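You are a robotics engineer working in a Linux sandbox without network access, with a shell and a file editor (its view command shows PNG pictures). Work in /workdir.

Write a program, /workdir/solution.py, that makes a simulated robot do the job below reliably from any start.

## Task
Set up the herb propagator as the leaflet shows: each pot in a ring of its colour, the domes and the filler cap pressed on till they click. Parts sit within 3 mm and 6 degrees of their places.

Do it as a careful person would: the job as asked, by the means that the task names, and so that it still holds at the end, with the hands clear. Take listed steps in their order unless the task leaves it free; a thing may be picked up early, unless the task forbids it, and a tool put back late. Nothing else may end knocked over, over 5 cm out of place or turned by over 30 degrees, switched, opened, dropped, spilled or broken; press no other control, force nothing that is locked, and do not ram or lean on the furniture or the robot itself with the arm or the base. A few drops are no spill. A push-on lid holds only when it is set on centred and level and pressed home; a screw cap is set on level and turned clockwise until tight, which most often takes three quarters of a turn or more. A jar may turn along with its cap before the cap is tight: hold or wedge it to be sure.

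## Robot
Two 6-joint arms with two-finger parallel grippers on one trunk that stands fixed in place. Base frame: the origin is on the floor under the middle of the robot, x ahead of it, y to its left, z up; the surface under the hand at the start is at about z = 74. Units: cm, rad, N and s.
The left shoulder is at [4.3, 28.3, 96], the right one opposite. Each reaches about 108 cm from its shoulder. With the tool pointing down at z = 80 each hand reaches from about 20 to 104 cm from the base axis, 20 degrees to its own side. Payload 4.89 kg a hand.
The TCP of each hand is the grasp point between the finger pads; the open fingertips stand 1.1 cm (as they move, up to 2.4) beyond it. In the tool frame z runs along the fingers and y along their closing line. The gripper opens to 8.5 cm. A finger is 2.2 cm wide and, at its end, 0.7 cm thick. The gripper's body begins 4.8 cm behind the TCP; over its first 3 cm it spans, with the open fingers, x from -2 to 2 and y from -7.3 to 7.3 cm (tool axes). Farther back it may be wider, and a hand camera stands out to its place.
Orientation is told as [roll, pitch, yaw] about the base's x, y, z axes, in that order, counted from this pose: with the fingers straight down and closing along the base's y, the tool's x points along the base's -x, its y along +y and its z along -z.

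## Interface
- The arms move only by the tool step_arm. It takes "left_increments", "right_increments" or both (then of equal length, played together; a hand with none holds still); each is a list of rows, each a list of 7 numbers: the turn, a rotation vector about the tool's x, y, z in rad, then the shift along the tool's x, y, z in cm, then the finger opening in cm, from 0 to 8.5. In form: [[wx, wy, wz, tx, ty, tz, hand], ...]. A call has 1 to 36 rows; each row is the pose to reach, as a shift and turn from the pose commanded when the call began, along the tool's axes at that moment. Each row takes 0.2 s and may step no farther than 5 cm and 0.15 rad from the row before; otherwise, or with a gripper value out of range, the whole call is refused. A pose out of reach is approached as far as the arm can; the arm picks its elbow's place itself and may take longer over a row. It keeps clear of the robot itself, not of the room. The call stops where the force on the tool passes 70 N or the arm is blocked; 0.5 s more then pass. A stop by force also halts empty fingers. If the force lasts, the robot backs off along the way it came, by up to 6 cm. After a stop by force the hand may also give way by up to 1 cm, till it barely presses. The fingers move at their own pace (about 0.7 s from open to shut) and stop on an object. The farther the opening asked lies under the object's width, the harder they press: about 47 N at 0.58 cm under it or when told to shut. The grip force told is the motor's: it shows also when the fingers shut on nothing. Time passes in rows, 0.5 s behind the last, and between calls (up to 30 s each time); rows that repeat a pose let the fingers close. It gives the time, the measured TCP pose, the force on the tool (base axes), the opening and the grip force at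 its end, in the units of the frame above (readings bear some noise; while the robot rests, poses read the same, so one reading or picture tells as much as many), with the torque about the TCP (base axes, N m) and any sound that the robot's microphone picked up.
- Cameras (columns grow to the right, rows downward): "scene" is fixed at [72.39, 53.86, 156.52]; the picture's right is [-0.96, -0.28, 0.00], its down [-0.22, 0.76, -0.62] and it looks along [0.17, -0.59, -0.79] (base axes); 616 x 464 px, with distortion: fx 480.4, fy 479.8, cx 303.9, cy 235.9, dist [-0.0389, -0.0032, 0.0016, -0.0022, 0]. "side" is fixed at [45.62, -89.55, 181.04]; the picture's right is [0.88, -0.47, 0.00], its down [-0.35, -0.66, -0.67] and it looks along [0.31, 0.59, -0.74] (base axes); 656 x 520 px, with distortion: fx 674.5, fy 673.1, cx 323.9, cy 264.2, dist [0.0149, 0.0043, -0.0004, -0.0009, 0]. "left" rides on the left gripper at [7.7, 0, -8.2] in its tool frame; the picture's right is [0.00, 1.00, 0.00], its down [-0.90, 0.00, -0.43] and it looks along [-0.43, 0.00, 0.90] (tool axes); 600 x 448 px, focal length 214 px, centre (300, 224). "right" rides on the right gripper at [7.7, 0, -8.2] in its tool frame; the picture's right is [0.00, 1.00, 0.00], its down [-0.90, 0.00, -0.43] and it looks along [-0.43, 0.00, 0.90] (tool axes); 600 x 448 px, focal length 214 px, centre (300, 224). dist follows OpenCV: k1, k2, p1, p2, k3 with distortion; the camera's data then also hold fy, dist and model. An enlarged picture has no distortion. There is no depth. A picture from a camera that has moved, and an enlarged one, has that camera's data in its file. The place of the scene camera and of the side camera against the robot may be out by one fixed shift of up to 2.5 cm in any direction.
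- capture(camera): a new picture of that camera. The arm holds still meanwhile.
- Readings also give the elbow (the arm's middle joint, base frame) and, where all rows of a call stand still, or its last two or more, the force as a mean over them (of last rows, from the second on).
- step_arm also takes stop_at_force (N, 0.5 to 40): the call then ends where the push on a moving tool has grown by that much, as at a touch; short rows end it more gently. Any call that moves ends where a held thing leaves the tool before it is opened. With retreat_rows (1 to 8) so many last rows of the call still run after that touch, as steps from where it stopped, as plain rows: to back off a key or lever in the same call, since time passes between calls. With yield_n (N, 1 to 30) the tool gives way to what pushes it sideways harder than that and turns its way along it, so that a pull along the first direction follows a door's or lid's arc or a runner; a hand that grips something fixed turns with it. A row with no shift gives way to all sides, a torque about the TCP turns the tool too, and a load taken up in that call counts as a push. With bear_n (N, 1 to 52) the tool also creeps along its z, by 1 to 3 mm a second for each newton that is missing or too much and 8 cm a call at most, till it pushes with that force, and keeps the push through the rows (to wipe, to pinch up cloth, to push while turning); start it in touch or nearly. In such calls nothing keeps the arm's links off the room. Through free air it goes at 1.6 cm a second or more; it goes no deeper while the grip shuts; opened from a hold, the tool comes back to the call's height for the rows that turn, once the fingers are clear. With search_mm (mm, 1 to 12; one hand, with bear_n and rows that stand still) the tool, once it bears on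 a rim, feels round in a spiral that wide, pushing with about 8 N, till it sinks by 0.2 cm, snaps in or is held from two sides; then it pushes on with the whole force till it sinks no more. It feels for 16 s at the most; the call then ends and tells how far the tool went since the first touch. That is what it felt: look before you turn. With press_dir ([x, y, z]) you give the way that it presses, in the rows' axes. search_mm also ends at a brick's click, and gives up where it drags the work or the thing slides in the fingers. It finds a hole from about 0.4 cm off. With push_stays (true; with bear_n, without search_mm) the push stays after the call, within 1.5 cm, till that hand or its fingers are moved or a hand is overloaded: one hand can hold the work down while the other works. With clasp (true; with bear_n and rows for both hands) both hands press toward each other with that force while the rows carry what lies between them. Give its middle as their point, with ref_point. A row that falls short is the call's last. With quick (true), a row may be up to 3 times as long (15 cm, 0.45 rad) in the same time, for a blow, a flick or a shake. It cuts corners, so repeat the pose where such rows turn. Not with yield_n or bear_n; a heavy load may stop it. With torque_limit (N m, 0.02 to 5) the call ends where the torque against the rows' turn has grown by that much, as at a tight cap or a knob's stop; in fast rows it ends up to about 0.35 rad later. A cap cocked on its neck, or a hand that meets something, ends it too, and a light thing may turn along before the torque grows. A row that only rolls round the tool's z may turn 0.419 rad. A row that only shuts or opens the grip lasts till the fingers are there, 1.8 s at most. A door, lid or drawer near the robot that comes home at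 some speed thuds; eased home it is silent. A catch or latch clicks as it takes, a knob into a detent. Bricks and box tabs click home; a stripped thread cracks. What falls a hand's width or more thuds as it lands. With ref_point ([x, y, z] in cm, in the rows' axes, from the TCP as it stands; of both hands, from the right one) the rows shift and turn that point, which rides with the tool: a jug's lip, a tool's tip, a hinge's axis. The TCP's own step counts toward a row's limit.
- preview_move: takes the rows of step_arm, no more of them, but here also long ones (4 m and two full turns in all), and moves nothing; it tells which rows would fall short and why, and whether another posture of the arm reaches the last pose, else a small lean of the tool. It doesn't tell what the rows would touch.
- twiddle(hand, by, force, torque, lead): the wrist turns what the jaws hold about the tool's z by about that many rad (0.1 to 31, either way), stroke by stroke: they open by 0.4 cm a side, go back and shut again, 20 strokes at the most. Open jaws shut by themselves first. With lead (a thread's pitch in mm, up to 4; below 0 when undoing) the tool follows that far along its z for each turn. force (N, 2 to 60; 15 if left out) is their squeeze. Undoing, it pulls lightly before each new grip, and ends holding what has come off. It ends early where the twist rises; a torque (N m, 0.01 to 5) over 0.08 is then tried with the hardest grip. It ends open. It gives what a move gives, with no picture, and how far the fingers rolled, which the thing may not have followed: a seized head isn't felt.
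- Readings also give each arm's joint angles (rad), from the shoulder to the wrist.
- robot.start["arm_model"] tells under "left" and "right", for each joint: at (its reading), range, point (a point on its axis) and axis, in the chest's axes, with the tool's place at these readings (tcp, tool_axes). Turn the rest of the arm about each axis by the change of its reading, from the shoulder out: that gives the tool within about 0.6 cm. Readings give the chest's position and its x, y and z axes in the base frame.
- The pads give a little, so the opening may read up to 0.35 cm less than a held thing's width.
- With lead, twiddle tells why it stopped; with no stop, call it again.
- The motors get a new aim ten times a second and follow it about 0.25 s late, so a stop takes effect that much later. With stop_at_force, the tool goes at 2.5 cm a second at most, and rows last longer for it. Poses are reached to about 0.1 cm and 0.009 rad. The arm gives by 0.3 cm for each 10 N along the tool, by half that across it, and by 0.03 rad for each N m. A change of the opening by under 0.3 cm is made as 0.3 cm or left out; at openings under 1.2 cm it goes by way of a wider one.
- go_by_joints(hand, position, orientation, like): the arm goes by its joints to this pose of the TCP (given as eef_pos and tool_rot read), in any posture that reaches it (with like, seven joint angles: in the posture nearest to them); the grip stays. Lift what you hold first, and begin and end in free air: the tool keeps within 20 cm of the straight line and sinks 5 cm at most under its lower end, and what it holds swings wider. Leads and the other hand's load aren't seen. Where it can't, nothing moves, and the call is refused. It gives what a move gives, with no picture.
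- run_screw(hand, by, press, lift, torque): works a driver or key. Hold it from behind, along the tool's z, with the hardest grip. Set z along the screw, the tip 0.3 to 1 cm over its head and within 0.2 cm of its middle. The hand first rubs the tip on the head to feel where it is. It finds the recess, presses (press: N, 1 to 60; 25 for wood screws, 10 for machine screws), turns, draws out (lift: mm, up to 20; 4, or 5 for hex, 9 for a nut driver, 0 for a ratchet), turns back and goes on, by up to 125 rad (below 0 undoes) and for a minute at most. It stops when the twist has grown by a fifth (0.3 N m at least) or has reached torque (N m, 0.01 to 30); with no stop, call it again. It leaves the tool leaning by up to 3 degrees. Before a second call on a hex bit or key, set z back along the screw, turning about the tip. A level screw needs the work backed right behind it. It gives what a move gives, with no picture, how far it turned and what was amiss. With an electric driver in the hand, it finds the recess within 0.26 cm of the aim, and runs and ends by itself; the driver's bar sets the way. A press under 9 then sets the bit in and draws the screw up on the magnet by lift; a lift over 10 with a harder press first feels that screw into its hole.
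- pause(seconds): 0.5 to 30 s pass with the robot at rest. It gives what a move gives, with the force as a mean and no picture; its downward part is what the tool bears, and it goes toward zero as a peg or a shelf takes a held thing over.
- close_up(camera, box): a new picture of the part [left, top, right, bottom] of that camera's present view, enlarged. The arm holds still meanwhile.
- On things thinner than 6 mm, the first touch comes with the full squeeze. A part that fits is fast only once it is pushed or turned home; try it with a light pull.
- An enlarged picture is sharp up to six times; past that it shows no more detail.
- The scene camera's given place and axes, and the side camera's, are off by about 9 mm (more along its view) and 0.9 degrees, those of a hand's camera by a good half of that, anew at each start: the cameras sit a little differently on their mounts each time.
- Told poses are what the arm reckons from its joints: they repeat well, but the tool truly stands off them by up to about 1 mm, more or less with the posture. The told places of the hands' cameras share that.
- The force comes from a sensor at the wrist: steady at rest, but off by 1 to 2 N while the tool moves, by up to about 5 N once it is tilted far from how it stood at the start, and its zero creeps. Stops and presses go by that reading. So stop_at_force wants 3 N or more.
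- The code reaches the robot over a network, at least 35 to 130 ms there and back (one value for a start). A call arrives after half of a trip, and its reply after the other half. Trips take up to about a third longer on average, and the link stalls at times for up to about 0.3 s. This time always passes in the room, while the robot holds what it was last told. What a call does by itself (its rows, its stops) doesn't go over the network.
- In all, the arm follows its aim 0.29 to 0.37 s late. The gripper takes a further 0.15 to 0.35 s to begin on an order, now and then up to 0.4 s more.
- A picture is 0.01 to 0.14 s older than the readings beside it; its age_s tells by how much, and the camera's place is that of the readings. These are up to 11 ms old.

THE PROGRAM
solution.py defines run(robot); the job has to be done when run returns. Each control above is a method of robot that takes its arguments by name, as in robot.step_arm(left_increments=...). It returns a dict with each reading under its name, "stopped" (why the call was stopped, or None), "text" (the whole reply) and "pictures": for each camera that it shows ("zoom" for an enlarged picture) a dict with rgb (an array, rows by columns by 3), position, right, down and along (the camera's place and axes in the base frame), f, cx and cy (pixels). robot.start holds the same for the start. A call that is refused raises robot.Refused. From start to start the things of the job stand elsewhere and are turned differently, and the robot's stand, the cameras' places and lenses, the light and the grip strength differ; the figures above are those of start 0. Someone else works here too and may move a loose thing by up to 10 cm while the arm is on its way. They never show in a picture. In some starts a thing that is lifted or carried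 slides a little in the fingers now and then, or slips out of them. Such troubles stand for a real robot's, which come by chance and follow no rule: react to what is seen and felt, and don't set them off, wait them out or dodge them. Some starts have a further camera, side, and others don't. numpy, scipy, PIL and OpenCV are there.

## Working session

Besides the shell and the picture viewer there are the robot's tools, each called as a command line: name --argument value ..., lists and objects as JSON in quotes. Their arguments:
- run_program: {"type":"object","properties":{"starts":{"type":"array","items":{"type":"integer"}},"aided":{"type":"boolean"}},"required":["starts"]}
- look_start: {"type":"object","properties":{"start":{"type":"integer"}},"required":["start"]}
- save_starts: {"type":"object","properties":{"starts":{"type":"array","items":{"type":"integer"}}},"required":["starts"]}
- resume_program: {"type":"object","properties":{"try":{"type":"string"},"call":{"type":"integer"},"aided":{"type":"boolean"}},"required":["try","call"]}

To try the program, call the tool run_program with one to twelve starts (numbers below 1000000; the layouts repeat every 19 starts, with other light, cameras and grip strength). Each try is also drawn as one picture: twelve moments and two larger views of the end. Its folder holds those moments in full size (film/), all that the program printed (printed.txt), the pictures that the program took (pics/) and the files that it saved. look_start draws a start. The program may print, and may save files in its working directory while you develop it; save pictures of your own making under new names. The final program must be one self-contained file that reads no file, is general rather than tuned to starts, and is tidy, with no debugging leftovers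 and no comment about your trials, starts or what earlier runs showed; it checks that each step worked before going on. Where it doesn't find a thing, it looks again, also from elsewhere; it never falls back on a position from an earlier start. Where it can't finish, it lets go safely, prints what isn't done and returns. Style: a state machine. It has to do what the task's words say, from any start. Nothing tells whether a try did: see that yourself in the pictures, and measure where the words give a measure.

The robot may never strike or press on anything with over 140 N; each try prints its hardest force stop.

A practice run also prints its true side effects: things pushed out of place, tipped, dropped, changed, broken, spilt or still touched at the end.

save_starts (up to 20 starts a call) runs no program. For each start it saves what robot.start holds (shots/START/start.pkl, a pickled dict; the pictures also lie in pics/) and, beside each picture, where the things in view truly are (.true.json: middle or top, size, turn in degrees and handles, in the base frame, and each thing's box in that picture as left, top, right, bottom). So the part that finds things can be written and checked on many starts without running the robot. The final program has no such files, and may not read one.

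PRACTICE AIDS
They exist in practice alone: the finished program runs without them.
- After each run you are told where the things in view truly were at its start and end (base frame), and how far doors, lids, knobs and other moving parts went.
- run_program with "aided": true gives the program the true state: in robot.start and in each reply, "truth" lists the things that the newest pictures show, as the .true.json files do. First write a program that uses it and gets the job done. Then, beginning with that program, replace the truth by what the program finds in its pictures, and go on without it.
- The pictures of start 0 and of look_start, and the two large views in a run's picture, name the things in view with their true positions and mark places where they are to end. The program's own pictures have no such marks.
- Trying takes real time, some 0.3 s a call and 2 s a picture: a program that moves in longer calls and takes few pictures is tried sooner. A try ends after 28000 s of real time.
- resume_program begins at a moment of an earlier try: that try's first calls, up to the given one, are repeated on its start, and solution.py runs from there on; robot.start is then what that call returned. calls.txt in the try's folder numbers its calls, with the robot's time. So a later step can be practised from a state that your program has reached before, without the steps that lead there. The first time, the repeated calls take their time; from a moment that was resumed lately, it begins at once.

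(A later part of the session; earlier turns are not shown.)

```bash
cd /workdir && cat src/c_job.py
```

```text
# ---------------------------------------------------------------- the job

HOVER = 2.0
ARM_STIFFNESS = np.array([40.0, 40.0, 16.0])
PRESS_FORCES = (20, 31, 42, 53)
MOST_TRIES, MOST_FAILURES, MOST_SEARCHES, MOST_ROUNDS = 10, 3, 4, 220
GOOD_FIT, SURE_FIT, POOR_FIT = 0.5, 0.6, 0.35
UPRIGHT = (1.0, 1.0, 0.25, 0.003, 0.003, 0.001)
STANDING = (1.0, 1.0, 0.01, 0.003, 0.003, 0.001)
FALLEN = (1.0, 1.0, 0.25, 0.05, 0.05, 0.05)
ANY_WAY = (1.0, 1.0, 1.0, 0.3, 0.3, 0.3)
SEARCH_SPOTS = ((82, 30), (98, 35), (80, 5), (78, 52), (102, 12), (102, 55), (66, 25))
CALIBRATION_VIEWS = ((-2.8, 0.7), (-2.8, 0.0), (-1.6, 0.1, 0.35), (-0.3, -0.3), (1.4, 0.1, -0.35))
THREE_SIDES = ((-1.5, 0.2, 0.4), (-2.7, 0.0), (-2.7, 0.75))


@dataclass(eq=False)
class Part:
    """A part that is not in its place yet, and from how far it was last measured."""
    model: Model
    pose: Pose
    seen_from: float = 0.0

    @property
    def middle(self):
        return self.model.middle(self.pose)

    @property
    def solids(self):
        return self.model.placed(self.pose)

    @property
    def slack(self):
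        return FALLEN if self.pose.lean > 0.1 or self.model is DECK else UPRIGHT


@dataclass(eq=False)
class Seat:
    """A place in the deck's frame; filled is where its part was seen once it was put there."""
    model: Model
    where: str
    pose: Pose
    under: "Seat" = None
    filled: Pose = None
    clicked: bool = False
    tries: int = 0

    @property
    def done(self):
        return self.filled is not None and (self.clicked or not self.model.clicks)

    @property
    def workable(self):
        return not self.done and self.tries < MOST_TRIES and (self.under is None or self.under.done)

    @property
    def target(self):
        """What goes on or into another part follows that one."""
        if self.under and self.under.filled:
            return self.pose.shifted((self.under.filled.at - self.under.pose.at) * [1, 1, 0])
        return self.pose

    def takes(self, pose):
        """Whether a part at that pose sits in this place."""
        return flat_distance(pose.at, self.target.at) < 0.35 and abs(pose.at[2] - self.pose.at[2]) < 0.5 and pose.lean < 0.08


def leaflet_steps():
    deck = Seat(DECK, "in the trough", place(0, 0, 0))
    pots = [Seat(POTS[colour], f"in the {'back' if y > 0 else 'front'} {colour} ring", place(x, y, -3.0), deck)
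            for colour, x, y in RINGS]
    domes = [Seat(DOME, "on the pot " + pot.where, pot.pose.shifted(4.8 * UP), pot) for pot in pots]
    tube = Seat(TUBE, "in LEVEL", place(*LEVEL, -3.2), deck)
    return [[deck], [Seat(CAP, "in FILL", place(*FILL, -0.8), deck)],
            pots, domes, [tube], [Seat(FLOAT, "in the gauge tube", place(*LEVEL, -3.4), tube)]]


def locate(model, picture, height, screens=lambda pose: ()):
    """The best fit of the deck or the trough anywhere in a picture, or None."""
    fits = [fit(model, guess, [picture], (2, 2, 0.6, 0.01, 0.01, 0.1), 2.0, screens(guess))
            for guess in sightings(model, picture, height, 8)]
    return next((found for found in best_first(fits) if found.score > GOOD_FIT), None)


class Job:
    """The state machine: each state is a method that returns the next one."""

    def __init__(self, robot):
        self.arms = [Arm(robot, "left"), Arm(robot, "right")]
        self.steps = leaflet_steps()
        self.seats = sum(self.steps, [])
        self.table = TABLE_ABOUT
        self.base = None
        self.loose, self.unread = [], []
        self.clues, self.dead_ends, self.lost_at, self.failures = [], [], [], []
        self.seat = self.part = self.grip = self.held = None
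        self.rounds = self.searches = self.misses = 0
        self.inspected = False

    def run(self):
        state = self.find_deck
        while state:
            state = state()

    # ------------------------------------------------------------ what is where

    @property
    def deck_is_in(self):
        return self.seats[0].done

    @property
    def floor(self):
        return self.table + TRAY_HEIGHT

    @property
    def present_step(self):
        """The places that are next in the leaflet's order."""
        return next(filter(None, ([seat for seat in step if seat.workable] for step in self.steps)), [])

    @property
    def wanted(self):
        """The kinds of part that the present step needs and that have yet to be found."""
        return [model for model in dict.fromkeys(seat.model for seat in self.present_step) if self.missing(model) > 0]

    def fitted(self, base, *without):
        """The solids of the parts that are in the deck, were that at base."""
        return [solid for seat in self.seats[1:] if seat.filled and seat not in without
                for solid in seat.model.placed(base @ seat.filled)]

    def built(self, *without):
        """The solids of the propagator as it stands."""
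        if self.base is None:
            return []
        return TROUGH.placed(self.base) + DECK.placed(self.base) * self.deck_is_in + self.fitted(self.base, *without)

    def standing(self, *without):
        return [solid for part in self.loose if part not in without for solid in part.solids]

    def obstacles(self, *without):
        return self.built(*without) + self.standing(*without)

    def look_alikes(self, holes):
        """The known solids whose colours a fallen part's could be taken for."""
        inside = [cylinder(2.9, -0.1, 0, x, y) for _, x, y in RINGS] + [cylinder(1.3, -0.1, 0, *spot) for spot in (FILL, LEVEL)]
        if not self.deck_is_in:
            inside = []
        return (TROUGH.placed(self.base) + self.fitted(self.base) + self.standing()
                + [solid.placed(self.base) for solid in inside * holes])

    def missing(self, model):
        """How many parts of a kind are neither in their places nor known to stand elsewhere."""
        return (sum(seat.model is model and not seat.filled for seat in self.seats)
                - sum(part.model is model for part in self.loose))

    def note_parts(self, picture):
        """Bring the standing parts up to date with a picture; True if any stands in a new place."""
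        propagator = block(30, 16, -LEDGE_HEIGHT, 0.6).placed(self.base)
        screens, changed = self.built() + [propagator], False
        fallen = self.standing(*(part for part in self.loose if part.slack is UPRIGHT or part.model is DECK))
        for model in dict.fromkeys(seat.model for seat in self.seats[1:] if not seat.filled):
            look_alikes = fallen + ([] if model in (CAP, FLOAT) else screens)
            if model in POTS.values():
                look_alikes += [block(30, 16, -1, 0.5).placed(part.pose) for part in self.loose if part.model is DECK]
            for guess in sightings(model, picture, self.table + 0.3, 30):
                mark = guess.point([[0, 0, model.marks.height]])
                mistaken = any(solid.crossed(picture.eye.at, mark, beyond=True)[0] for solid in look_alikes)
                if picture.shows(mark, screens)[0] and not mistaken:
                    changed |= self.note_part(model, guess, picture, screens)
        return changed

    def note_part(self, model, guess, picture, screens):
        """Take a sighting in, unless it is far off, flat or no better than an earlier one; True if it is news."""
        sight = picture.eye.at - guess.point(model.marks.height * UP)
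        distance = np.linalg.norm(sight)

        def stale(pose):
            part = self.known(model, pose, 0.9)
            return part and part.seen_from < 1.3 * distance

        if distance > 55 or sight[2] < 0.45 * distance or stale(guess):
            return False
        found = fit(model, guess, [picture], STANDING, screens=screens)
        known = self.known(model, found.pose, 2.0)
        if found.score < (GOOD_FIT if known else SURE_FIT) or stale(found.pose):
            return False
        news = not self.known(model, found.pose, 0.6)
        if known:
            known.pose, known.seen_from = found.pose, distance
        else:
            self.add_part(Part(model, found.pose, distance))
        return news

    def known(self, model, pose, within):
        return next((part for part in self.loose if part.model is model and flat_distance(part.pose.at, pose.at) < within), None)

    def add_part(self, new):
        """A part that is seen takes the place of whatever was thought to stand there."""
        self.loose = [part for part in self.loose if (part.model is DECK) != (new.model is DECK) or
                      flat_distance(part.middle, new.middle) > 0.3 * (part.model.width + new.model.width)] + [new]

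    def doubt(self, part):
        """Forget where a part is, till that place has been examined."""
        self.loose = [other for other in self.loose if other is not part]
        self.clues.append((part.model, part.middle))

    def failed(self, part):
        """The tool's axes in the tries that failed where a part lies."""
        return [pose.axes for pose in self.failures if flat_distance(pose.at, part.middle) < 3]

    def rests(self, model, pose):
        """Whether a part can lie still at that pose: on the table or on something else."""
        surface, lowest = pose.point(model.surface(0.8)), pose.point(model.edges)[:, 2].min()
        gaps = [lowest - self.floor] + [solid.distance(surface).min() for solid in self.obstacles()]
        return lowest > self.table - 0.7 and min(gaps) < 0.6

    def measure(self, model, guess, slack, screens):
        """Fit a part to a close-up; None if it isn't there."""
        found = fit(model, guess, [self.arm.look(guess.point(model.points))], slack, screens=screens)
        return found.pose if found.score > (POOR_FIT if guess.lean > 0.5 else GOOD_FIT) else None

    def measure_base(self, picture, in_front=()):
        """Bring the propagator's place up to date; False if the picture doesn't show it."""
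        model, height = DECK if self.deck_is_in else TROUGH, self.table + LEDGE_HEIGHT

        def screens(base):
            return [solid for solid in (*in_front, *self.standing(), *self.fitted(base)) if solid.top > height + 0.7]

        found = fit(model, place(*self.base.at[:2], height, self.base.yaw), [picture],
                    (1, 1, 0.1, 0.004, 0.004, 0.05), 0.8, screens(self.base))
        if found.score < GOOD_FIT:
            found = locate(model, picture, height, screens)
        if found:
            self.base = found.pose
        return bool(found)

    def measure_held(self):
        """Bring the part's pose in the fingers up to date; False if the picture doesn't show it."""
        model, tool = self.seat.model, self.arm.pose
        picture = self.arm.look((tool @ self.held).point(model.points))
        slack = (0.4, 0.1, 0.4, 0.01, 0.03, 0.01) if model is not DECK else (0.5, 0.3, 0.5, 0.1, 0.1, 0.1)
        found = fit(model, picture.tool @ self.held, [picture], slack, frame=tool.axes)
        if found.score < SURE_FIT:
            pads = place(0, 0, fingertip(model.width) - 0.7)
            guesses = [pads @ Pose(slide * self.held.axis, turn([0, swing, 0])) @ pads.inverse() @ self.held
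                       for swing in (-0.4, -0.2, 0, 0.2, 0.4) for slide in (0, -0.7)]
            fits = [fit(model, picture.tool @ guess, [picture], slack, 1.0, frame=tool.axes) for guess in guesses]
            found = best_first([found, *fits])[0]
        if found.score > GOOD_FIT:
            self.held = picture.tool.inverse() @ found.pose
        return found.score > GOOD_FIT

    def unseated(self, pictures, least_seen=0):
        """The filled places whose topmost part the pictures don't show sitting there."""
        places = []
        for seat in self.seats[1:]:
            if seat.filled and not any(other.under is seat and other.filled for other in self.seats):
                found = fit(seat.model, self.base @ seat.filled, pictures, UPRIGHT, screens=self.built(seat, seat.under))
                sits = found.score > POOR_FIT and seat.takes(self.base.inverse() @ found.pose)
                if found.seen.sum() >= least_seen and not sits:
                    places.append(seat)
        return places

    def free_spot(self):
        """A clear place on the table between the arms, in front of the propagator."""
        spots = np.array([[self.base.at[0] - 15, y, self.table] for y in (0, 7, -7, 14, -14)])
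        room = np.min([solid.distance(spots + 3 * UP) for solid in self.obstacles()], axis=0)
        return spots[np.minimum(room, 5).argmax()]

    # ------------------------------------------------------------ getting about

    @property
    def ready_arms(self):
        """The arms whose cameras are calibrated, the one at work first."""
        return [arm for arm in (self.arm, self.other(self.arm)) if arm.camera.calibrated]

    def other(self, arm):
        return self.arms[arm is self.arms[0]]

    def take_arm(self, arm):
        """Send the other arm to its rest if it is in the way."""
        self.arm = self.other(arm)
        if np.linalg.norm(self.arm.pose.at - self.arm.rest_pose().at) > 2:
            self.travel(self.arm.rest_pose())
        self.arm = arm

    def take_arm_for(self, spot):
        self.take_arm(min(self.ready_arms, key=lambda arm: flat_distance(spot, arm.base) - 8 * (arm is self.arm)))

    def travel(self, goal, opening=None):
        """Go up, across above everything near the way, and down."""
        arm, start = self.arm, self.arm.pose
        points = hand_points(arm.gap // 1, arm.gap // 1)
        if self.held:
            points = np.vstack([points, self.held.point(self.seat.model.points)])
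        way = np.linspace(start.at, goal.at, 30)
        span = 18 if self.held and self.seat.model is DECK else 10
        tops = [solid.top for solid in self.obstacles() if flat_distance(way, solid.pose.at).min() < span + solid.half[0]]
        height = max(tops + [self.table + 7]) + HOVER
        up, over = (pose.shifted(max(height - pose.point(points)[:, 2].min(), 0) * UP) for pose in (start, goal))
        if up.at[2] > start.at[2] + 0.3 and not arm.move(up, step=2.5):
            return False
        return arm.move(*([over] if over.at[2] > goal.at[2] + 0.3 else []), goal, opening=opening)

    def view(self, target, distance=30.0, turned=-2.7, pitch=0.4, roll=0.0, enlarge=None):
        self.travel(self.arm.vantage(target, distance, turned, pitch, roll), FULLY_OPEN)
        return self.arm.look(enlarge)

    def search_views(self, arms):
        for x, y in SEARCH_SPOTS:
            for arm in arms:
                self.take_arm(arm)
                yield self.view(np.array([x, y * arm.sign, self.table]), 32.0)

    def hunting_views(self):
        """Views from where a part was lost, then from all over the table."""
        for spot in self.lost_at:
            self.take_arm_for(spot)
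            yield self.view(spot)
        yield from self.search_views(self.ready_arms)

    def calibrate(self, deck):
        """Fit the hand camera's place together with the deck's; False if the pictures disagree."""
< truncated lines 326-457 >
...rt, seat)
                    if self.grip:
                        return self.approach
        if self.wanted and self.searches < MOST_SEARCHES:
            return self.hunt
        for self.part in sorted(parts, key=lambda part: part.pose.lean < 0.5):
            if len(self.failed(self.part)) < 2 * MOST_FAILURES:
                return self.nudge
        for seat in seats:
            seat.tries = MOST_TRIES
        self.searches = 0
        return self.choose

    def search(self):
        """Look over the table till every part of the present step is seen standing."""
        self.searches += 1
        for picture in self.search_views(self.ready_arms):
            self.note_parts(picture)
            if not self.wanted:
                return self.choose
        return self.hunt

    def hunt(self):
        """Look for a missing part's colour where nothing is known to be, and for parts that were knocked."""
        self.searches += 1
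        for picture in self.hunting_views():
            if flat_distance(picture.eye.at, self.base.at) < 20:
                self.measure_base(picture)
            tiles = self.arm.tiles()
            for part in list(self.loose):
                if any(flat_distance(part.middle, spot) < 18 for spot in self.lost_at):
                    found = fit(part.model, part.pose, tiles, STANDING, screens=self.obstacles(part))
                    if found.seen.sum() > 30 and (found.score < GOOD_FIT or flat_distance(found.pose.at, part.pose.at) > 0.7):
                        self.doubt(part)
            for model in self.wanted:
                spots = [spot for tile in tiles for spot in stray_spots(model, tile, self.table + 2.5, self.look_alikes(True))]
                new = [spot for _, spot in sorted(spots, key=lambda spot: -spot[0])
                       if not any(flat_distance(spot, old) < 4 for old in self.dead_ends)]
                self.clues[:0] = [(model, spot) for spot in new[:4]]
            if self.clues:
                break
        self.lost_at = []
        return self.choose

    def examine(self):
        """Look at a spot from three sides to find how a part lies there, if one does."""
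        model, spot = self.clues.pop(0)
        if any(flat_distance(spot, old) < 2 for old in self.dead_ends):
            return self.choose
        self.take_arm_for(spot)
        around = None if model is DECK else spot + 7 * np.vstack([np.eye(3), -np.eye(3)])
        pictures = [self.view(spot, 22.0 if model is not DECK else 30.0, *angles, enlarge=around) for angles in THREE_SIDES]
        if self.deck_is_in and flat_distance(spot, self.base.at) < 17:
            self.measure_base(self.arm.look())
        if model is DECK:
            guesses = [guess for height in (1, 4, 7) for guess in sightings(DECK, pictures[1], self.table + height, 3)]
        else:
            guesses = any_way_up(model, spot, pictures, self.look_alikes(False), self.table)[:60]
        screens = self.obstacles(*(seat.under for seat in self.seats if seat.model is model))
        rough = best_first(fit(model, guess, pictures, ANY_WAY, 1.5, screens) for guess in guesses)
        fits = best_first(fit(model, found.pose, pictures, ANY_WAY, 1.0, screens) for found in rough[:8])
        found = next((found for found in fits if found.score > 0.55 and self.rests(model, found.pose)), None)
        if found is None:
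            self.dead_ends.append(spot)
        elif not self.note_seated(model, found.pose):
            self.add_part(Part(model, found.pose))
        return self.choose

    def note_seated(self, model, pose):
        """Mark the place as filled in which a part sits, if it sits in one."""
        local = self.base.inverse() @ pose
        for seat in self.seats[1:]:
            if seat.model is model and not seat.filled and seat.under.filled and seat.takes(local):
                seat.filled, self.searches, self.dead_ends = local, 0, []
                return True
        return False

    # ------------------------------------------------------------ states: moving a part

    def approach(self):
        """Hover over the part and see that it, and what is round it, still stand where they did."""
        part, model = self.part, self.part.model
        self.take_arm(self.grip.arm)
        if not self.travel(self.hover_over(model, part.pose, part.pose @ self.grip.tool), model.width + FINGER_PLAY):
            self.travel(self.arm.rest_pose())
            return self.give_up_grip
        if self.note_parts(self.arm.look()):
            return self.choose
        pose = self.measure(model, part.pose, part.slack, self.obstacles(part))
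        if pose is None:
            return self.give_up_grip
        part.pose = pose
        return self.grasp

    def grasp(self):
        arm, part, model = self.arm, self.part, self.part.model
        goal = part.pose @ self.grip.tool
        hover = self.hover_over(model, part.pose, goal)
        arm.feel(hover.shifted(-HOVER / 2 * UP), goal)
        pose = self.measure(model, part.pose, np.multiply(part.slack, 0.55), self.obstacles(part))
        if pose and flat_distance(pose.at, part.pose.at) < 0.6 and arm.pose.at[2] < goal.at[2] + 0.4:
            part.pose, goal = pose, pose @ self.grip.tool
            if flat_distance(goal.at, arm.pose.at) > 0.2:
                arm.feel(goal)
            self.held = self.take_hold(part.pose)
            if self.held:
                self.loose.remove(part)
                self.seat.tries += 1
                self.misses, self.inspected, self.seat.clicked = 0, False, False
                return self.hand_over if self.grip.next_grip else self.carry
        arm.rise(hover.at[2] - arm.pose.at[2])
        return self.give_up_grip

    def hand_over(self):
        """Hold a part that had fallen over out to the other hand, which takes it the right way up."""
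        giver, grip, model = self.arm, self.grip.next_grip, self.seat.model
        arrived = self.travel(self.grip.meeting @ self.held.inverse())
        if not giver.holds(model):
            return self.lost
        if not arrived:
            return self.put_back
        self.measure_held()
        pose = giver.pose @ self.held
        goal, self.arm = pose @ grip.tool, grip.arm
        met = self.arm.move(goal.shifted(-STAND_OFF * goal.axis), opening=model.width + FINGER_PLAY) and self.arm.feel(goal)
        held = met and self.take_hold(pose)
        if held:
            giver.grip(model.width + FINGER_PLAY)
        leaving, self.arm = (giver, grip.arm) if held else (grip.arm, giver)
        leaving.draw_back()
        leaving.move(leaving.rest_pose())
        if not held:
            return self.put_back
        self.held, self.grip = held, grip
        self.part.pose = Pose(self.free_spot(), (self.base @ grip.spin).axes)
        return self.carry

    def carry(self):
        """Bring the part over its place; the deck stops short, where the trough still shows."""
        goal = self.seat_tool().shifted((self.seat.model.depth + HOVER) * UP)
        if self.seat.model is DECK:
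            goal = goal.shifted(14 * UP - 13 * self.base.axes[:, 1])
        arrived = self.travel(goal)
        if not self.arm.holds(self.seat.model):
            return self.lost
        return self.align if arrived else self.put_back

    def align(self):
        """Measure the place and the held part from the same spot and line them up."""
        arm, model = self.arm, self.seat.model
        for _ in range(4):
            before, upright = self.base, self.seat_tool().axis
            if not self.measure_base(arm.look(), model.placed(arm.pose @ self.held)) or not self.measure_held():
                return self.put_back
            if model is DECK and flat_distance(before.point(TROUGH.points), self.base.point(TROUGH.points)).max() < 1.2:
                self.base = before
            goal = self.seat_tool().shifted((model.depth + HOVER) * UP)
            if goal.axis @ upright < np.cos(0.25):
                return self.put_back
            off = flat_distance(goal.at, arm.pose.at)
            if off < 0.5:
                return self.insert
            self.travel(goal) if off > 2 else arm.move(goal)
            if not arm.holds(model):
                return self.lost
            if model is DECK:
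                break
        return self.insert

    def insert(self):
        arm, model = self.arm, self.seat.model
        home, arm.clicked = self.seat_tool(), False
        arm.feel(home.shifted((model.depth + 0.8) * UP), home.shifted(model.shy * UP))
        if not arm.holds(model):
            return self.lost
        if arm.pose.at[2] - home.at[2] < max(0.45, 0.35 * model.depth, model.shy + 0.2):
            self.let_go()
            self.seat.clicked = arm.clicked
            return self.check if model is not DECK else self.check_deck
        self.misses += 1
        arm.rise(home.at[2] + model.depth + HOVER - arm.pose.at[2])
        return self.carry if self.misses < {DECK: 1, DOME: 2}.get(model, 4) else self.put_back

    def check_deck(self):
        """See that the deck lies level on the trough's ledges."""
        found = fit(DECK, self.base, [self.arm.look()], (1, 1, 0.5, 0.05, 0.05, 0.05), 0.8)
        if found.score > GOOD_FIT and found.pose.lean < 0.014 and abs(found.pose.at[2] - self.base.at[2]) < 0.35:
            self.base, self.table, self.seat.filled = found.pose, found.pose.at[2] - LEDGE_HEIGHT, self.seat.pose
            self.searches = 0
            return self.choose
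        self.loose.append(Part(DECK, found.pose))
        return self.find_trough

    def check(self):
        """See that the part sits in its place."""
        seat, model = self.seat, self.seat.model
        if self.measure_base(self.arm.look(), model.placed(self.base @ seat.target)):
            pose = self.measure(model, self.base @ seat.target, (0.3, 0.3, 0.15, 0.01, 0.01, 0.001), self.built(seat, seat.under))
            if pose and self.note_seated(model, pose):
                return self.choose
        self.doubt(self.part)
        return self.inspect

    def press(self):
        """Push the part home with the shut fingertips, a little harder each time, till it clicks."""
        seat = self.seat
        seat.tries += 1
        top = Pose((self.base @ seat.filled).point(seat.model.height * UP))
        for arm in self.ready_arms:
            touch = plan_press(arm, Site(top, self.obstacles(seat), self.floor))
            if touch:
                break
        else:
            return self.choose
        self.take_arm(arm)
        if flat_distance(touch.at, arm.pose.at) > 3:
            self.travel(touch.shifted(HOVER * UP))
        arm.move(touch.shifted(HOVER * UP), opening=0)
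        arm.grip(0)
        arm.clicked, unloaded, pushed = False, arm.force, -PRESS_FORCES[0] * UP / ARM_STIFFNESS
        arm.move(touch.shifted(0.8 * UP), touch.shifted(pushed), step=0.45, stop_at_force=36)
        for force in PRESS_FORCES[1:]:
            if arm.clicked or arm.pose.at[2] < touch.at[2] - 0.8:
                break
            more = np.clip((arm.force - unloaded - force * UP) / ARM_STIFFNESS, [-0.2, -0.2, -1.1], 0.2)
            arm.move(arm.pose.shifted(more), step=0.5)
            pushed += more
        arm.move(arm.pose.shifted(-pushed), arm.pose.shifted(HOVER * UP - pushed), step=1.0)
        seat.clicked = arm.clicked
        if seat.clicked:
            return self.check_others
        arm.grip(seat.model.width + FINGER_PLAY)
        self.part, seat.filled = Part(seat.model, self.base @ seat.filled), None
        self.misses += 1
        if self.misses % 3 or seat.tries >= MOST_TRIES - 2:
            return self.check
        self.loose.append(self.part)
        return self.choose

    def check_others(self):
        """See that pressing has left the other parts in their places."""
        picture = self.arm.look()
        return self.choose if self.measure_base(picture) and not self.unseated([picture], 40) else self.inspect

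    # ------------------------------------------------------------ states: trouble and the end

    def give_up_grip(self):
        """Remember that this grip failed, and have the part examined."""
        self.failures.append(Pose(self.part.middle, (self.part.pose @ self.grip.tool).axes))
        self.doubt(self.part)
        return self.choose

    def put_back(self):
        """Set the held part down where it came from."""
        arm, model = self.arm, self.seat.model
        home = self.part.pose @ self.held.inverse()
        self.travel(home.shifted((2 + HOVER) * UP))
        arm.feel(home.shifted(-0.3 * UP))
        if not arm.holds(model):
            return self.lost
        self.let_go()
        if model is DECK:
            self.loose.append(self.part)
            return self.find_trough
        self.doubt(self.part)
        return self.inspect

    def nudge(self):
        """Push a part that can't be gripped where it lies a little way with the shut fingertips."""
        part = self.part
        arm = min(self.ready_arms, key=lambda arm: flat_distance(part.middle, arm.base))
        push = part.model is not DECK and plan_nudge(arm, part.model, self.part_site(part, part))
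        self.failures.append(Pose(part.middle, push[0].axes if push else np.eye(3)))
        if not push:
            self.doubt(part)
            return self.choose
        start, shift = push
        self.take_arm(arm)
        if self.travel(self.hover_over(part.model, part.pose, start), opening=0):
            arm.grip(0)
            touched = not arm.feel(start)
            arm.feel(arm.pose.shifted(0.3 * UP * touched), arm.pose.shifted(0.3 * UP * touched + shift))
            arm.move(arm.pose.shifted(-0.2 * shift), step=1.0)
        self.loose.remove(part)
        return self.lost

    def lost(self):
        """The part has left the fingers."""
        self.held = None
        self.arm.rise(4)
        self.lost_at, self.dead_ends, self.searches = [np.r_[self.arm.pose.at[:2], self.table]], [], 0
        return self.hunt

    def inspect(self):
        """See from two sides that the topmost part in each place still sits there."""
        self.take_arm_for(self.base.at)
        pictures = [self.view(self.base.at, 24.0, *angles) for angles in THREE_SIDES[1:]]
        if not self.measure_base(pictures[0]) and not self.measure_base(self.view(self.base.at, 38.0, -2.0)):
            return self.finish
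        for seat in self.unseated(pictures):
            self.doubt(Part(seat.model, self.base @ seat.filled))
            seat.filled = None
        self.inspected = True
        return self.choose

    def finish(self):
        for arm in self.arms:
            self.arm = arm
            self.travel(arm.rest_pose())
        undone = [f"{seat.model.name} {seat.where}" for seat in self.seats if not seat.done]
        print("Not done: " + "; ".join(undone) if undone else "The propagator is set up.")


def run(robot):
    Job(robot).run()
```

```bash
cd /workdir && sed -n 320,462p src/c_job.py
```

```text
            self.take_arm_for(spot)
            yield self.view(spot)
        yield from self.search_views(self.ready_arms)

    def calibrate(self, deck):
        """Fit the hand camera's place together with the deck's; False if the pictures disagree."""
        camera = self.arm.camera
        pictures = [self.view(deck.at, 25.0, *angles) for angles in CALIBRATION_VIEWS]
        found = fit(DECK, deck, pictures, (2, 2, 0.1, 0.01, 0.01, 0.1), 2.0, camera=camera)
        camera.calibrated = found.score > 0.85
        if not camera.calibrated:
            camera.mount = CAMERA_MOUNT
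            return False
        camera.gain = np.mean([white_gain(picture, found.pose) for picture in pictures], axis=0)
        if self.deck_is_in:
            self.base = found.pose
        else:
            self.loose, self.table = [Part(DECK, found.pose)], found.pose.at[2] - DECK_THICKNESS - TRAY_HEIGHT
        self.unread += pictures
        return True

    def hover_over(self, model, pose, tool):
        """The tool's pose lifted till the fingertips are clear above the part."""
        top = max(pose.point(model.points)[:, 2].max(), self.table + 6)
        return tool.shifted((top + HOVER - tool.point(hand_points(model.width, model.width))[:, 2].min()) * UP)

    def let_go(self):
        arm, model = self.arm, self.seat.model
        self.part, self.held = Part(model, arm.pose @ self.held), None
        arm.grip(model.width + FINGER_PLAY)
        arm.rise(self.hover_over(model, self.part.pose, arm.pose).at[2] - arm.pose.at[2])

    def take_hold(self, pose):
        """Shut the fingers on the part at that pose; its pose in them, or None if they missed it."""
        arm, model = self.arm, self.seat.model
        arm.grip(model.width - model.squeeze)
        if not arm.holds(model):
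            arm.grip(model.width + FINGER_PLAY)
            return None
        held = arm.pose.inverse() @ pose
        return held.shifted([0, -held.point([model.grip_x, 0, model.band[0]])[1], 0])

    def seat_tool(self):
        """Where the tool has to be for the held part to be home."""
        return self.base @ self.seat.target @ self.grip.spin @ self.held.inverse()

    # ------------------------------------------------------------ planning

    def part_site(self, part, *without):
        lowest = part.pose.point(part.model.edges)[:, 2].min()
        floor = np.clip(lowest - 0.25, self.table - 0.1, self.floor) if part.pose.lean > 0.5 else self.floor
        return Site(part.pose, self.obstacles(*without), floor, self.failed(part))

    def seat_site(self, seat, part):
        goal = (self.base @ seat.target).shifted(0.6 * UP * (seat.model in POTS.values()))
        return Site(goal, [] if seat.model is DECK else self.obstacles(part, seat.under), self.floor)

    def plan(self, part, seat):
        """The best way to bring a part to a place, by one hand or else by both; None if there is none."""
        arms, start, goal = self.ready_arms, self.part_site(part), self.seat_site(seat, part)
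        grips = [grip for arm in arms if (grip := plan_grip(arm, part.model, start, goal))]
        if part.pose.lean > 0.5 and len(arms) == 2 and not any(grip.cost < 3 for grip in grips):
            point = self.free_spot() + 19 * UP
            grips += [grip for arm in arms if (grip := plan_hand_over(arm, self.other(arm), part.model, start, goal, point))]
        return min(grips, key=lambda grip: grip.cost + 0.15 * (grip.arm is not self.arm) + bool(grip.next_grip), default=None)

    # ------------------------------------------------------------ states: finding things

    def find_deck(self):
        for picture in self.search_views(self.arms):
            self.arm.camera.gain = white_gain(picture)
            found = locate(DECK, picture, self.floor + DECK_THICKNESS)
            if found:
                self.arm.camera.gain = white_gain(picture, found.pose)
                if self.calibrate(place(*found.pose.at[:2], self.floor + DECK_THICKNESS, found.pose.yaw)):
                    return self.find_trough
        return self.finish

    def find_trough(self):
        height = self.table + LEDGE_HEIGHT
        for y in (0, 25, -25):
            found = locate(TROUGH, self.view(np.array([82, y, self.table]), 32.0), height, lambda pose: self.standing())
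            if found:
                guess = place(*found.pose.at[:2], height, found.pose.yaw)
                pictures = [self.view(guess.at, 22.0, *angles, enlarge=guess.point(TROUGH.points))
                            for angles in ((-2.8, 0.25), (-2.3, 0.3))]
                found = fit(TROUGH, guess, pictures, (1, 1, 0.01, 0.0003, 0.0003, 0.05), 1.0, self.standing())
                if found.score > SURE_FIT:
                    self.base = found.pose
                    return self.choose
        return self.finish

    def calibrate_other(self):
        self.take_arm(next(arm for arm in self.arms if not arm.camera.calibrated))
        for distance in (28.0, 36.0, 32.0):
            picture = self.view(self.base.at, distance)
            self.arm.camera.gain = white_gain(picture)
            found = fit(DECK, self.base, [picture], (2, 2, 0.6, 0.01, 0.01, 0.1), 2.0)
            if found.score < GOOD_FIT:
                found = locate(DECK, picture, self.base.at[2])
            if found:
                self.arm.camera.gain = white_gain(picture, found.pose)
                if self.calibrate(place(*found.pose.at[:2], self.base.at[2], found.pose.yaw)):
                    return self.choose
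        return self.finish

    def choose(self):
        """Decide what is next: to clear up a doubt, to press, to look for parts or to fetch one."""
        self.rounds += 1
        if self.rounds > MOST_ROUNDS:
            return self.finish
        while self.unread:
            self.note_parts(self.unread.pop(0))
        self.clues = [(model, spot) for model, spot in self.clues if self.missing(model) > 0]
        if self.clues:
            return self.examine
        seats = self.present_step
        if not seats:
            return self.finish if self.inspected or not self.deck_is_in else self.inspect
        if self.deck_is_in and not all(arm.camera.calibrated for arm in self.arms):
            return self.calibrate_other
        self.seat = next((seat for seat in seats if seat.filled), None)
        if self.seat:
            return self.press
        return self.search if self.wanted and not self.searches else self.pick

    def pick(self):
        """Pick the nearest part of the present step, the farthest place for it and the way to hold it."""
        def shoulder(part):
            return min((arm.base for arm in self.arms), key=lambda base: flat_distance(part.middle, base))

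        seats = self.present_step
        parts = [part for part in self.loose if any(seat.model is part.model for seat in seats)]
        parts.sort(key=lambda part: (len(self.failed(part)), flat_distance(part.middle, shoulder(part))))
        for part in parts:
            for seat in sorted(seats, key=lambda seat: -flat_distance(self.base.point(seat.pose.at), shoulder(part))):
                if seat.model is part.model and len(self.failed(part)) < MOST_FAILURES:
                    self.part, self.seat, self.grip = part, seat, self.plan(part, seat)
                    if self.grip:
                        return self.approach
        if self.wanted and self.searches < MOST_SEARCHES:
            return self.hunt
        for self.part in sorted(parts, key=lambda part: part.pose.lean < 0.5):
```

```bash
cd /workdir && cat src/b_arm.py
```

```text
# ---------------------------------------------------------------- the arms

SIDE_OFFSET, WRIST_LINK, WRIST_TO_TCP, WRIST_RADIUS = 13.4, 10.0, 24.2, 4.6
FULL_STRETCH, ROLL_LIMIT = 81.6, 2.92
FULLY_OPEN = 8.5
MOST_ROWS = 36
STAND_OFF = 7.0


@dataclass
class Posture:
    """How an arm stands for a tool pose; joints are points along its wrist."""
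    heading: float
    stretch: float
    roll: float
    joints: np.ndarray


class Arm:
    def __init__(self, robot, side):
        self.robot, self.side = robot, side
        self.base = np.add(robot.start["chest position"], robot.start["arm_model"][side]["point"][0])
        self.sign = np.sign(self.base[1])
        shot = robot.start["pictures"][side]
        self.focal, self.picture_size = shot["f"], np.array(shot["rgb"].shape[1::-1])
        self.camera = Camera()
        self.reading = robot.start
        self.opening = FULLY_OPEN
        self.clicked = False

    @property
    def pose(self):
        return Pose(np.array(self.reading[self.side + "_eef_pos"]), tool_axes(self.reading[self.side + "_tool_rot"]))

    @property
    def force(self):
        return np.array(self.reading[self.side + "_ft_force"])

    @property
    def gap(self):
        return self.reading[self.side + "_finger_gap"]

    def holds(self, model):
        return abs(self.gap - model.width) < 0.45 and self.reading[self.side + "_grip_force"] > 4

    def posture(self, pose):
        outer = pose.at - WRIST_TO_TCP * pose.axis
        x, y, _ = outer - self.base
        heading = np.arctan2(y, x) + self.sign * np.arcsin(SIDE_OFFSET / max(np.hypot(x, y), SIDE_OFFSET))
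        across = np.array([-np.sin(heading), np.cos(heading), 0.0])
        link = unit(np.cross(pose.axis, across))
        inner = outer - WRIST_LINK * link
        stretch = np.sqrt(((inner - self.base) ** 2).sum() - SIDE_OFFSET ** 2)
        joints = [outer, inner, inner - 2.4 * link] + [inner + self.sign * k * across for k in (6, 12, 17)]
        return Posture(heading, stretch, np.arctan2(link @ pose.axes[:, 1], -link @ pose.axes[:, 0]), np.array(joints))

    def angles(self, pose):
        """The tool's tilt about the base's x and y, and its spin counted the way round that the wrist can go."""
        posture, across = self.posture(pose), np.cross(pose.axis, UP)
        tilt = across * np.arccos(np.clip(-pose.axis[2], -1, 1)) / (np.linalg.norm(across) + 1e-12)
        spin, expected = Pose(pose.at, turn(-tilt) @ pose.axes @ TOOL_DOWN).yaw, posture.heading - posture.roll
        return np.array([tilt[0], tilt[1], expected + wrap(spin - expected)])

    def leg(self, start, goal, step):
        """The poses of a straight move that starts and ends gently."""
        first, last = self.angles(start), self.angles(goal)
        angle = np.linalg.norm((last - first)[:2]) + abs((last - first)[2])
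        length = max(np.linalg.norm(goal.at - start.at) / step, angle / 0.145)
        steps = np.r_[0.5, np.ones(max(int(np.ceil(length)) - 1, 0)), 0.5]
        return [Pose(start.at + share * (goal.at - start.at), tilted_axes(*(first + share * (last - first))))
                for share in np.cumsum(steps) / steps.sum()]

    def play(self, rows, **options):
        self.reading = self.robot.step_arm(**{self.side + "_increments": np.array(rows).tolist()}, **options)
        self.clicked |= bool(re.search("heard.*(snap|click)", self.reading["text"]))
        return not self.reading["stopped"]

    def move(self, *goals, opening=None, step=4.5, **options):
        """Go through the goals in turn; False if the hand was stopped on the way."""
        self.opening = self.opening if opening is None else opening
        while goals:
            start = self.pose
            legs = [self.leg(a, b, step) for a, b in zip((start, *goals), goals)]
            path = sum(legs, [])[:MOST_ROWS]
            rows = [[*turn_vector(start.axes.T @ pose.axes), *start.local(pose.at), self.opening] for pose in path]
            if not self.play(rows, **options):
                return False
            if np.linalg.norm(self.pose.at - path[-1].at) > 1.5:
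                return False
            goals = goals[(np.cumsum([len(leg) for leg in legs]) <= MOST_ROWS).sum():]
        return True

    def feel(self, *goals):
        """Go slowly and stop at a touch."""
        return self.move(*goals, step=0.45, stop_at_force=5)

    def rise(self, height):
        return self.move(self.pose.shifted(height * UP), step=2.5)

    def draw_back(self):
        return self.move(self.pose.shifted(-STAND_OFF * self.pose.axis), step=2.5)

    def grip(self, opening):
        self.opening = opening
        self.play([[0, 0, 0, 0, 0, 0, opening]])

    def look(self, points=None):
        """A picture from the hand, enlarged round the points if any are given."""
        if points is None:
            return Picture(self.robot.capture(camera=self.side)["pictures"][self.side], self.camera, self.gap)
        size = self.picture_size
        ahead = (self.pose @ self.camera.mount).local(points)
        uv = size / 2 + self.focal * ahead[:, :2] / np.maximum(ahead[:, 2:], 1)
        half = size / 2 * np.clip(((np.ptp(uv, axis=0) + 24) / size).max(), 1 / 6, 1)
        return self.close_up(np.clip((uv.min(0) + uv.max(0)) / 2, half, size - half), half)

    def tiles(self):
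        """The view beyond the fingers, in pieces that show twice the detail."""
        size = self.picture_size
        return [self.close_up(size * [x, y], size / 4) for x in (0.26, 0.74) for y in (0.26, 0.6)]

    def close_up(self, middle, half):
        box = np.round(np.r_[middle - half, middle + half]).astype(int).tolist()
        return Picture(self.robot.close_up(camera=self.side, box=box)["pictures"]["zoom"], self.camera, self.gap)

    def vantage(self, target, distance, turned, pitch, roll=0.0):
        """A pose whose camera sees the target beyond the fingers, drawn in till it is within reach."""
        outward = unit((target - self.base) * [1, 1, 0])
        axes = tool_axes([roll, pitch, np.arctan2(outward[1], outward[0]) + 0.17 * self.sign + turned])
        sight = axes @ CAMERA_MOUNT.axes @ unit(np.array([0, -0.15, 1]))
        pose = Pose(target - distance * sight - axes @ CAMERA_MOUNT.at, axes)
        pose.at[2] = max(pose.at[2], TABLE_ABOUT + 17)
        while self.posture(pose).stretch > FULL_STRETCH - 2:
            pose = pose.shifted(-outward)
        return pose

    def rest_pose(self):
        turned = np.clip(-self.posture(self.pose).roll, -2.6, 2.6)
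        return Pose(self.base + [48, 6 * self.sign, 9], tool_axes([0, 0, 0.4 * self.sign + turned]))


# ---------------------------------------------------------------- planning grips

SPINS = [place(0, 0, 0, spin) for spin in np.radians(np.arange(0, 360, 5))]
CAMERA_BEYOND_DECK = np.array([abs(spin.yaw + np.pi / 2) < 0.45 for spin in SPINS])
PITCHES = (0.2, 0.3, 0.4, 0.5, 0.6, 0.7, 0.8, 0.9, 1.0)
FINGER_PLAY = 1.3
LEAST_ROOM, AMPLE_ROOM = 0.2, 1.3
TURN_COST, SLANT_COST, REPEAT_COST = 0.08, 0.4, 1.5
NUDGE, EASY_REACH = 5.0, 90.0


def hand_solids(width, opening):
    """The hand as it closes from an opening on a part's width."""
    fingers = [solid.placed(place(0, 0, fingertip(width) - fingertip(opening))) for solid in finger_solids(opening)]
    camera = block(4.0, 4.0, -3.6, 0.6).placed(Pose(CAMERA_MOUNT.at, turn([0, -CAMERA_SLANT, 0])))
    return fingers + [camera, block(2.4, 3.6, -13.2, -8.6, x=-4.8), cylinder(WRIST_RADIUS, -20, -12)]


@lru_cache
def hand_points(width, opening):
    return np.vstack([solid.surface(0.55 if solid.half.min() < 0.5 else 1.2) for solid in hand_solids(width, opening)])


def pinch(model, pitch):
    """The tool's pose on a part's axis, the pads as far down their band as they may go."""
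    axes = tool_axes([0, pitch, 0])
    height = model.band[0] + min(PAD_HALF_WIDTH * abs(np.sin(pitch)), 0.3 * np.ptp(model.band))
    return Pose(height * UP - fingertip(model.width) * axes[:, 2], axes)


@dataclass
class Site:
    """A part's pose with what is round it and under it, and the tool's axes in the grips that failed there."""
    pose: Pose
    obstacles: list
    floor: float
    failed: tuple = ()


def spin_costs(arm, anchor, tool, points, site):
    """For each spin of the tool about the anchor's axis: its cost in room, reach and slant, and the wrist's roll."""
    poses = [anchor @ spin @ tool for spin in SPINS]
    postures = [arm.posture(pose) for pose in poses]
    rolls = np.array([posture.roll for posture in postures])
    stretch = np.array([max(posture.stretch, arm.posture(pose.shifted(10 * UP)).stretch)
                        for pose, posture in zip(poses, postures)])
    slant = np.array([np.pi - pose.lean for pose in poses])
    level = np.array([abs(pose.axes[2, 1]) < 0.35 for pose in poses])
    usable = np.flatnonzero((np.abs(rolls) < ROLL_LIMIT) & (stretch < FULL_STRETCH - 0.4) & (slant < 1.05) & level)
    costs = np.full(len(SPINS), np.inf)
    if len(usable):
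        cloud = np.array([np.vstack([poses[k].point(points), postures[k].joints]) for k in usable])
        girth = np.r_[np.zeros(len(points)), np.full(cloud.shape[1] - len(points), WRIST_RADIUS)]
        lowest = (cloud[..., 2] - girth).min(0)
        room = [(cloud[..., 2] - girth).min(1) - site.floor]
        for solid in site.obstacles:
            low = lowest < solid.top + AMPLE_ROOM
            if low.any():
                room.append((solid.distance(cloud[:, low]) - girth[low]).min(1))
        tight = (np.maximum(AMPLE_ROOM - np.array(room), 0) ** 2).sum(0) + 0.3 * ramp(stretch[usable], 78, FULL_STRETCH)
        costs[usable] = np.where(np.min(room, axis=0) > LEAST_ROOM, tight + SLANT_COST * slant[usable], np.inf)
    for axes in site.failed:
        costs += [REPEAT_COST * (np.trace(axes.T @ pose.axes) > 2.85) for pose in poses]
    return costs, rolls


@dataclass
class Grip:
    """tool is the hand's pose in the part's frame, spin the turn that the part is given for its place.

    With next_grip, the part is brought to the meeting pose and handed to the other arm.
    """
    arm: Arm
    tool: Pose
    spin: Pose
    cost: float
    next_grip: "Grip" = None
    meeting: Pose = None


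def plan_grip(arm, model, start, goal):
    """The roomiest way for an arm to take a part from one site to another, or None."""
    points, handle = hand_points(model.width, model.width + FINGER_PLAY), place(model.grip_x, 0, 0)
    roll_now, best = arm.posture(arm.pose).roll, None
    for pitch in PITCHES + tuple(-pitch for pitch in PITCHES if start.pose.lean > 0.5):
        if best and best.cost < SLANT_COST * (abs(pitch) + abs(start.pose.lean - abs(pitch))):
            continue
        tool = pinch(model, pitch)
        taking, take_rolls = spin_costs(arm, start.pose @ handle, tool, points, start)
        if np.isinf(taking).all():
            continue
        putting, put_rolls = spin_costs(arm, goal.pose @ handle, tool, points, goal)
        total = 0.3 * (pitch < 0) + (taking + TURN_COST * np.abs(take_rolls - roll_now))[:, None] + putting
        total += TURN_COST * np.abs(take_rolls[:, None] - put_rolls)
        if model is DECK:
            total[~np.diag(CAMERA_BEYOND_DECK)] = np.inf
        take, put = np.unravel_index(total.argmin(), total.shape)
        if total[take, put] < (best.cost if best else np.inf):
            best = Grip(arm, handle @ SPINS[take] @ tool, SPINS[put] @ SPINS[take].inverse(), total[take, put])
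    return best


def waist_grips(arm, model, start):
    """The ways in which an arm can lift a fallen part by its waist, roomiest first."""
    points, grips = hand_points(model.width, model.width + FINGER_PLAY), []
    for pitch in np.outer(np.arange(1.2, 3.0, 0.2), [1, -1]).ravel():
        axes = tool_axes([0, pitch, 0])
        above_floor = start.pose.point(model.waist * UP)[2] - start.floor
        beyond = np.clip(above_floor - 1.2, 0.25, 0.9)
        tool = Pose(model.waist * UP + (beyond - fingertip(model.width)) * axes[:, 2], axes)
        costs = spin_costs(arm, start.pose, tool, points, start)[0] + 0.6 * abs(pitch)
        if np.isfinite(costs.min()):
            grips.append(Grip(arm, SPINS[costs.argmin()] @ tool, SPINS[0], costs.min()))
    return sorted(grips, key=lambda grip: grip.cost)


def meeting_pose(giver, giving, taking, point):
    """The part's pose at which two tools reach down to it in a V, each from its own side."""
    down, across = unit(giving.axis + taking.axis), unit(giving.axis - taking.axis)
    axes = np.diag([giver.sign, -giver.sign, -1]) @ np.array([np.cross(across, down), across, down])
    return Pose(point - axes @ taking.at, axes)


def plan_hand_over(giver, taker, model, start, goal, point):
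    """A way for one arm to lift a fallen part and for the other to take it over at a point, or None."""
    opening = model.width + FINGER_PLAY
    points = hand_points(model.width, opening)
    front = points[points[:, 2] > -12]
    for grip in waist_grips(giver, model, start)[:4]:
        hand = [solid.placed(grip.tool) for solid in hand_solids(model.width, opening)]
        options = []
        for pitch in PITCHES[:7]:
            tool = pinch(model, pitch)
            putting = spin_costs(taker, goal.pose, tool, points, goal)[0]
            for spin in SPINS[::2] if np.isfinite(putting.min()) else ():
                taking = spin @ tool
                between = np.arccos(taking.axis @ grip.tool.axis)
                if not 1.0 < between < 2.6:
                    continue
                meeting = meeting_pose(giver, grip.tool, taking, point)
                roll = max(abs(giver.posture(meeting @ grip.tool).roll), abs(taker.posture(meeting @ taking).roll))
                parting = [0 * UP] + [way * k for way in (grip.tool.axis, -taking.axis) for k in (1.5, 3.0)]
                cloud = np.vstack([taking.point(front) + shift for shift in parting])
                room = min(solid.distance(cloud).min() for solid in hand)
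                if room > 0.5 and roll < ROLL_LIMIT - 0.3:
                    cost = grip.cost + putting.min() + 2 * max(AMPLE_ROOM - room, 0) ** 2 + 0.3 * between
                    second = Grip(taker, taking, SPINS[putting.argmin()] @ spin.inverse(), cost)
                    options.append(Grip(giver, grip.tool, grip.spin, cost, second, meeting))
        if options:
            return min(options, key=lambda option: option.cost)
    return None


def poke(pitch):
    """The tool's pose with the lower edge of the shut fingertips at the origin."""
    axes = tool_axes([0, pitch, 0])
    return Pose(-axes @ [0.25 - PAD_HALF_WIDTH, 0, fingertip(0)], axes)


def plan_press(arm, site):
    """The tool's pose for pressing down on a site, or None."""
    roll_now, options = arm.posture(arm.pose).roll, []
    for pitch in PITCHES[:6]:
        costs, rolls = spin_costs(arm, site.pose, poke(pitch), hand_points(0, 0), site)
        costs += 1.1 * pitch + 0.15 * np.abs(rolls - roll_now)
        options.append((costs.min(), site.pose @ SPINS[costs.argmin()] @ poke(pitch)))
    cost, pose = min(options, key=lambda option: option[0])
    return pose if np.isfinite(cost) else None


def plan_nudge(arm, model, site):
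    """The tool's pose and the shift with which to push a part somewhere roomier and nearer, or None."""
    surface, middle = site.pose.point(model.surface(1.0)), model.middle(site.pose)
    beside = Site(site.pose, site.obstacles + model.placed(site.pose), site.floor, site.failed)
    height, options = max(site.floor, surface[:, 2].min()) + 0.6, []
    for way in lathe((1, 0), count=24):
        behind = ((middle - surface) @ way).max() + 1.8
        start, shift = Pose(np.r_[(middle - behind * way)[:2], height]), (NUDGE + 1) * way
        before, after = (max(flat_distance(spot, arm.base), EASY_REACH) for spot in (middle, middle + shift))
        if after > before + 0.3 or middle[0] + shift[0] < WORK_AREA[0, 0, 0] + 8:
            continue
        room = np.mean([min(solid.distance(surface + k * way).min() for solid in site.obstacles) for k in (2, NUDGE)])
        for pitch in (0.2, 0.5, 0.8, 1.0):
            costs = spin_costs(arm, start, poke(pitch), hand_points(0, 0), beside)[0]
            if np.isfinite(costs.min()):
                costs += spin_costs(arm, start.shifted(shift), poke(pitch), hand_points(0, 0), site)[0]
            if np.isfinite(costs.min()):
                cost = 0.3 * costs.min() - min(room, 3) + 0.4 * after
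                options.append((cost, start @ SPINS[costs.argmin()] @ poke(pitch), shift))
                break
    return min(options, key=lambda option: option[0])[1:] if options else None
```

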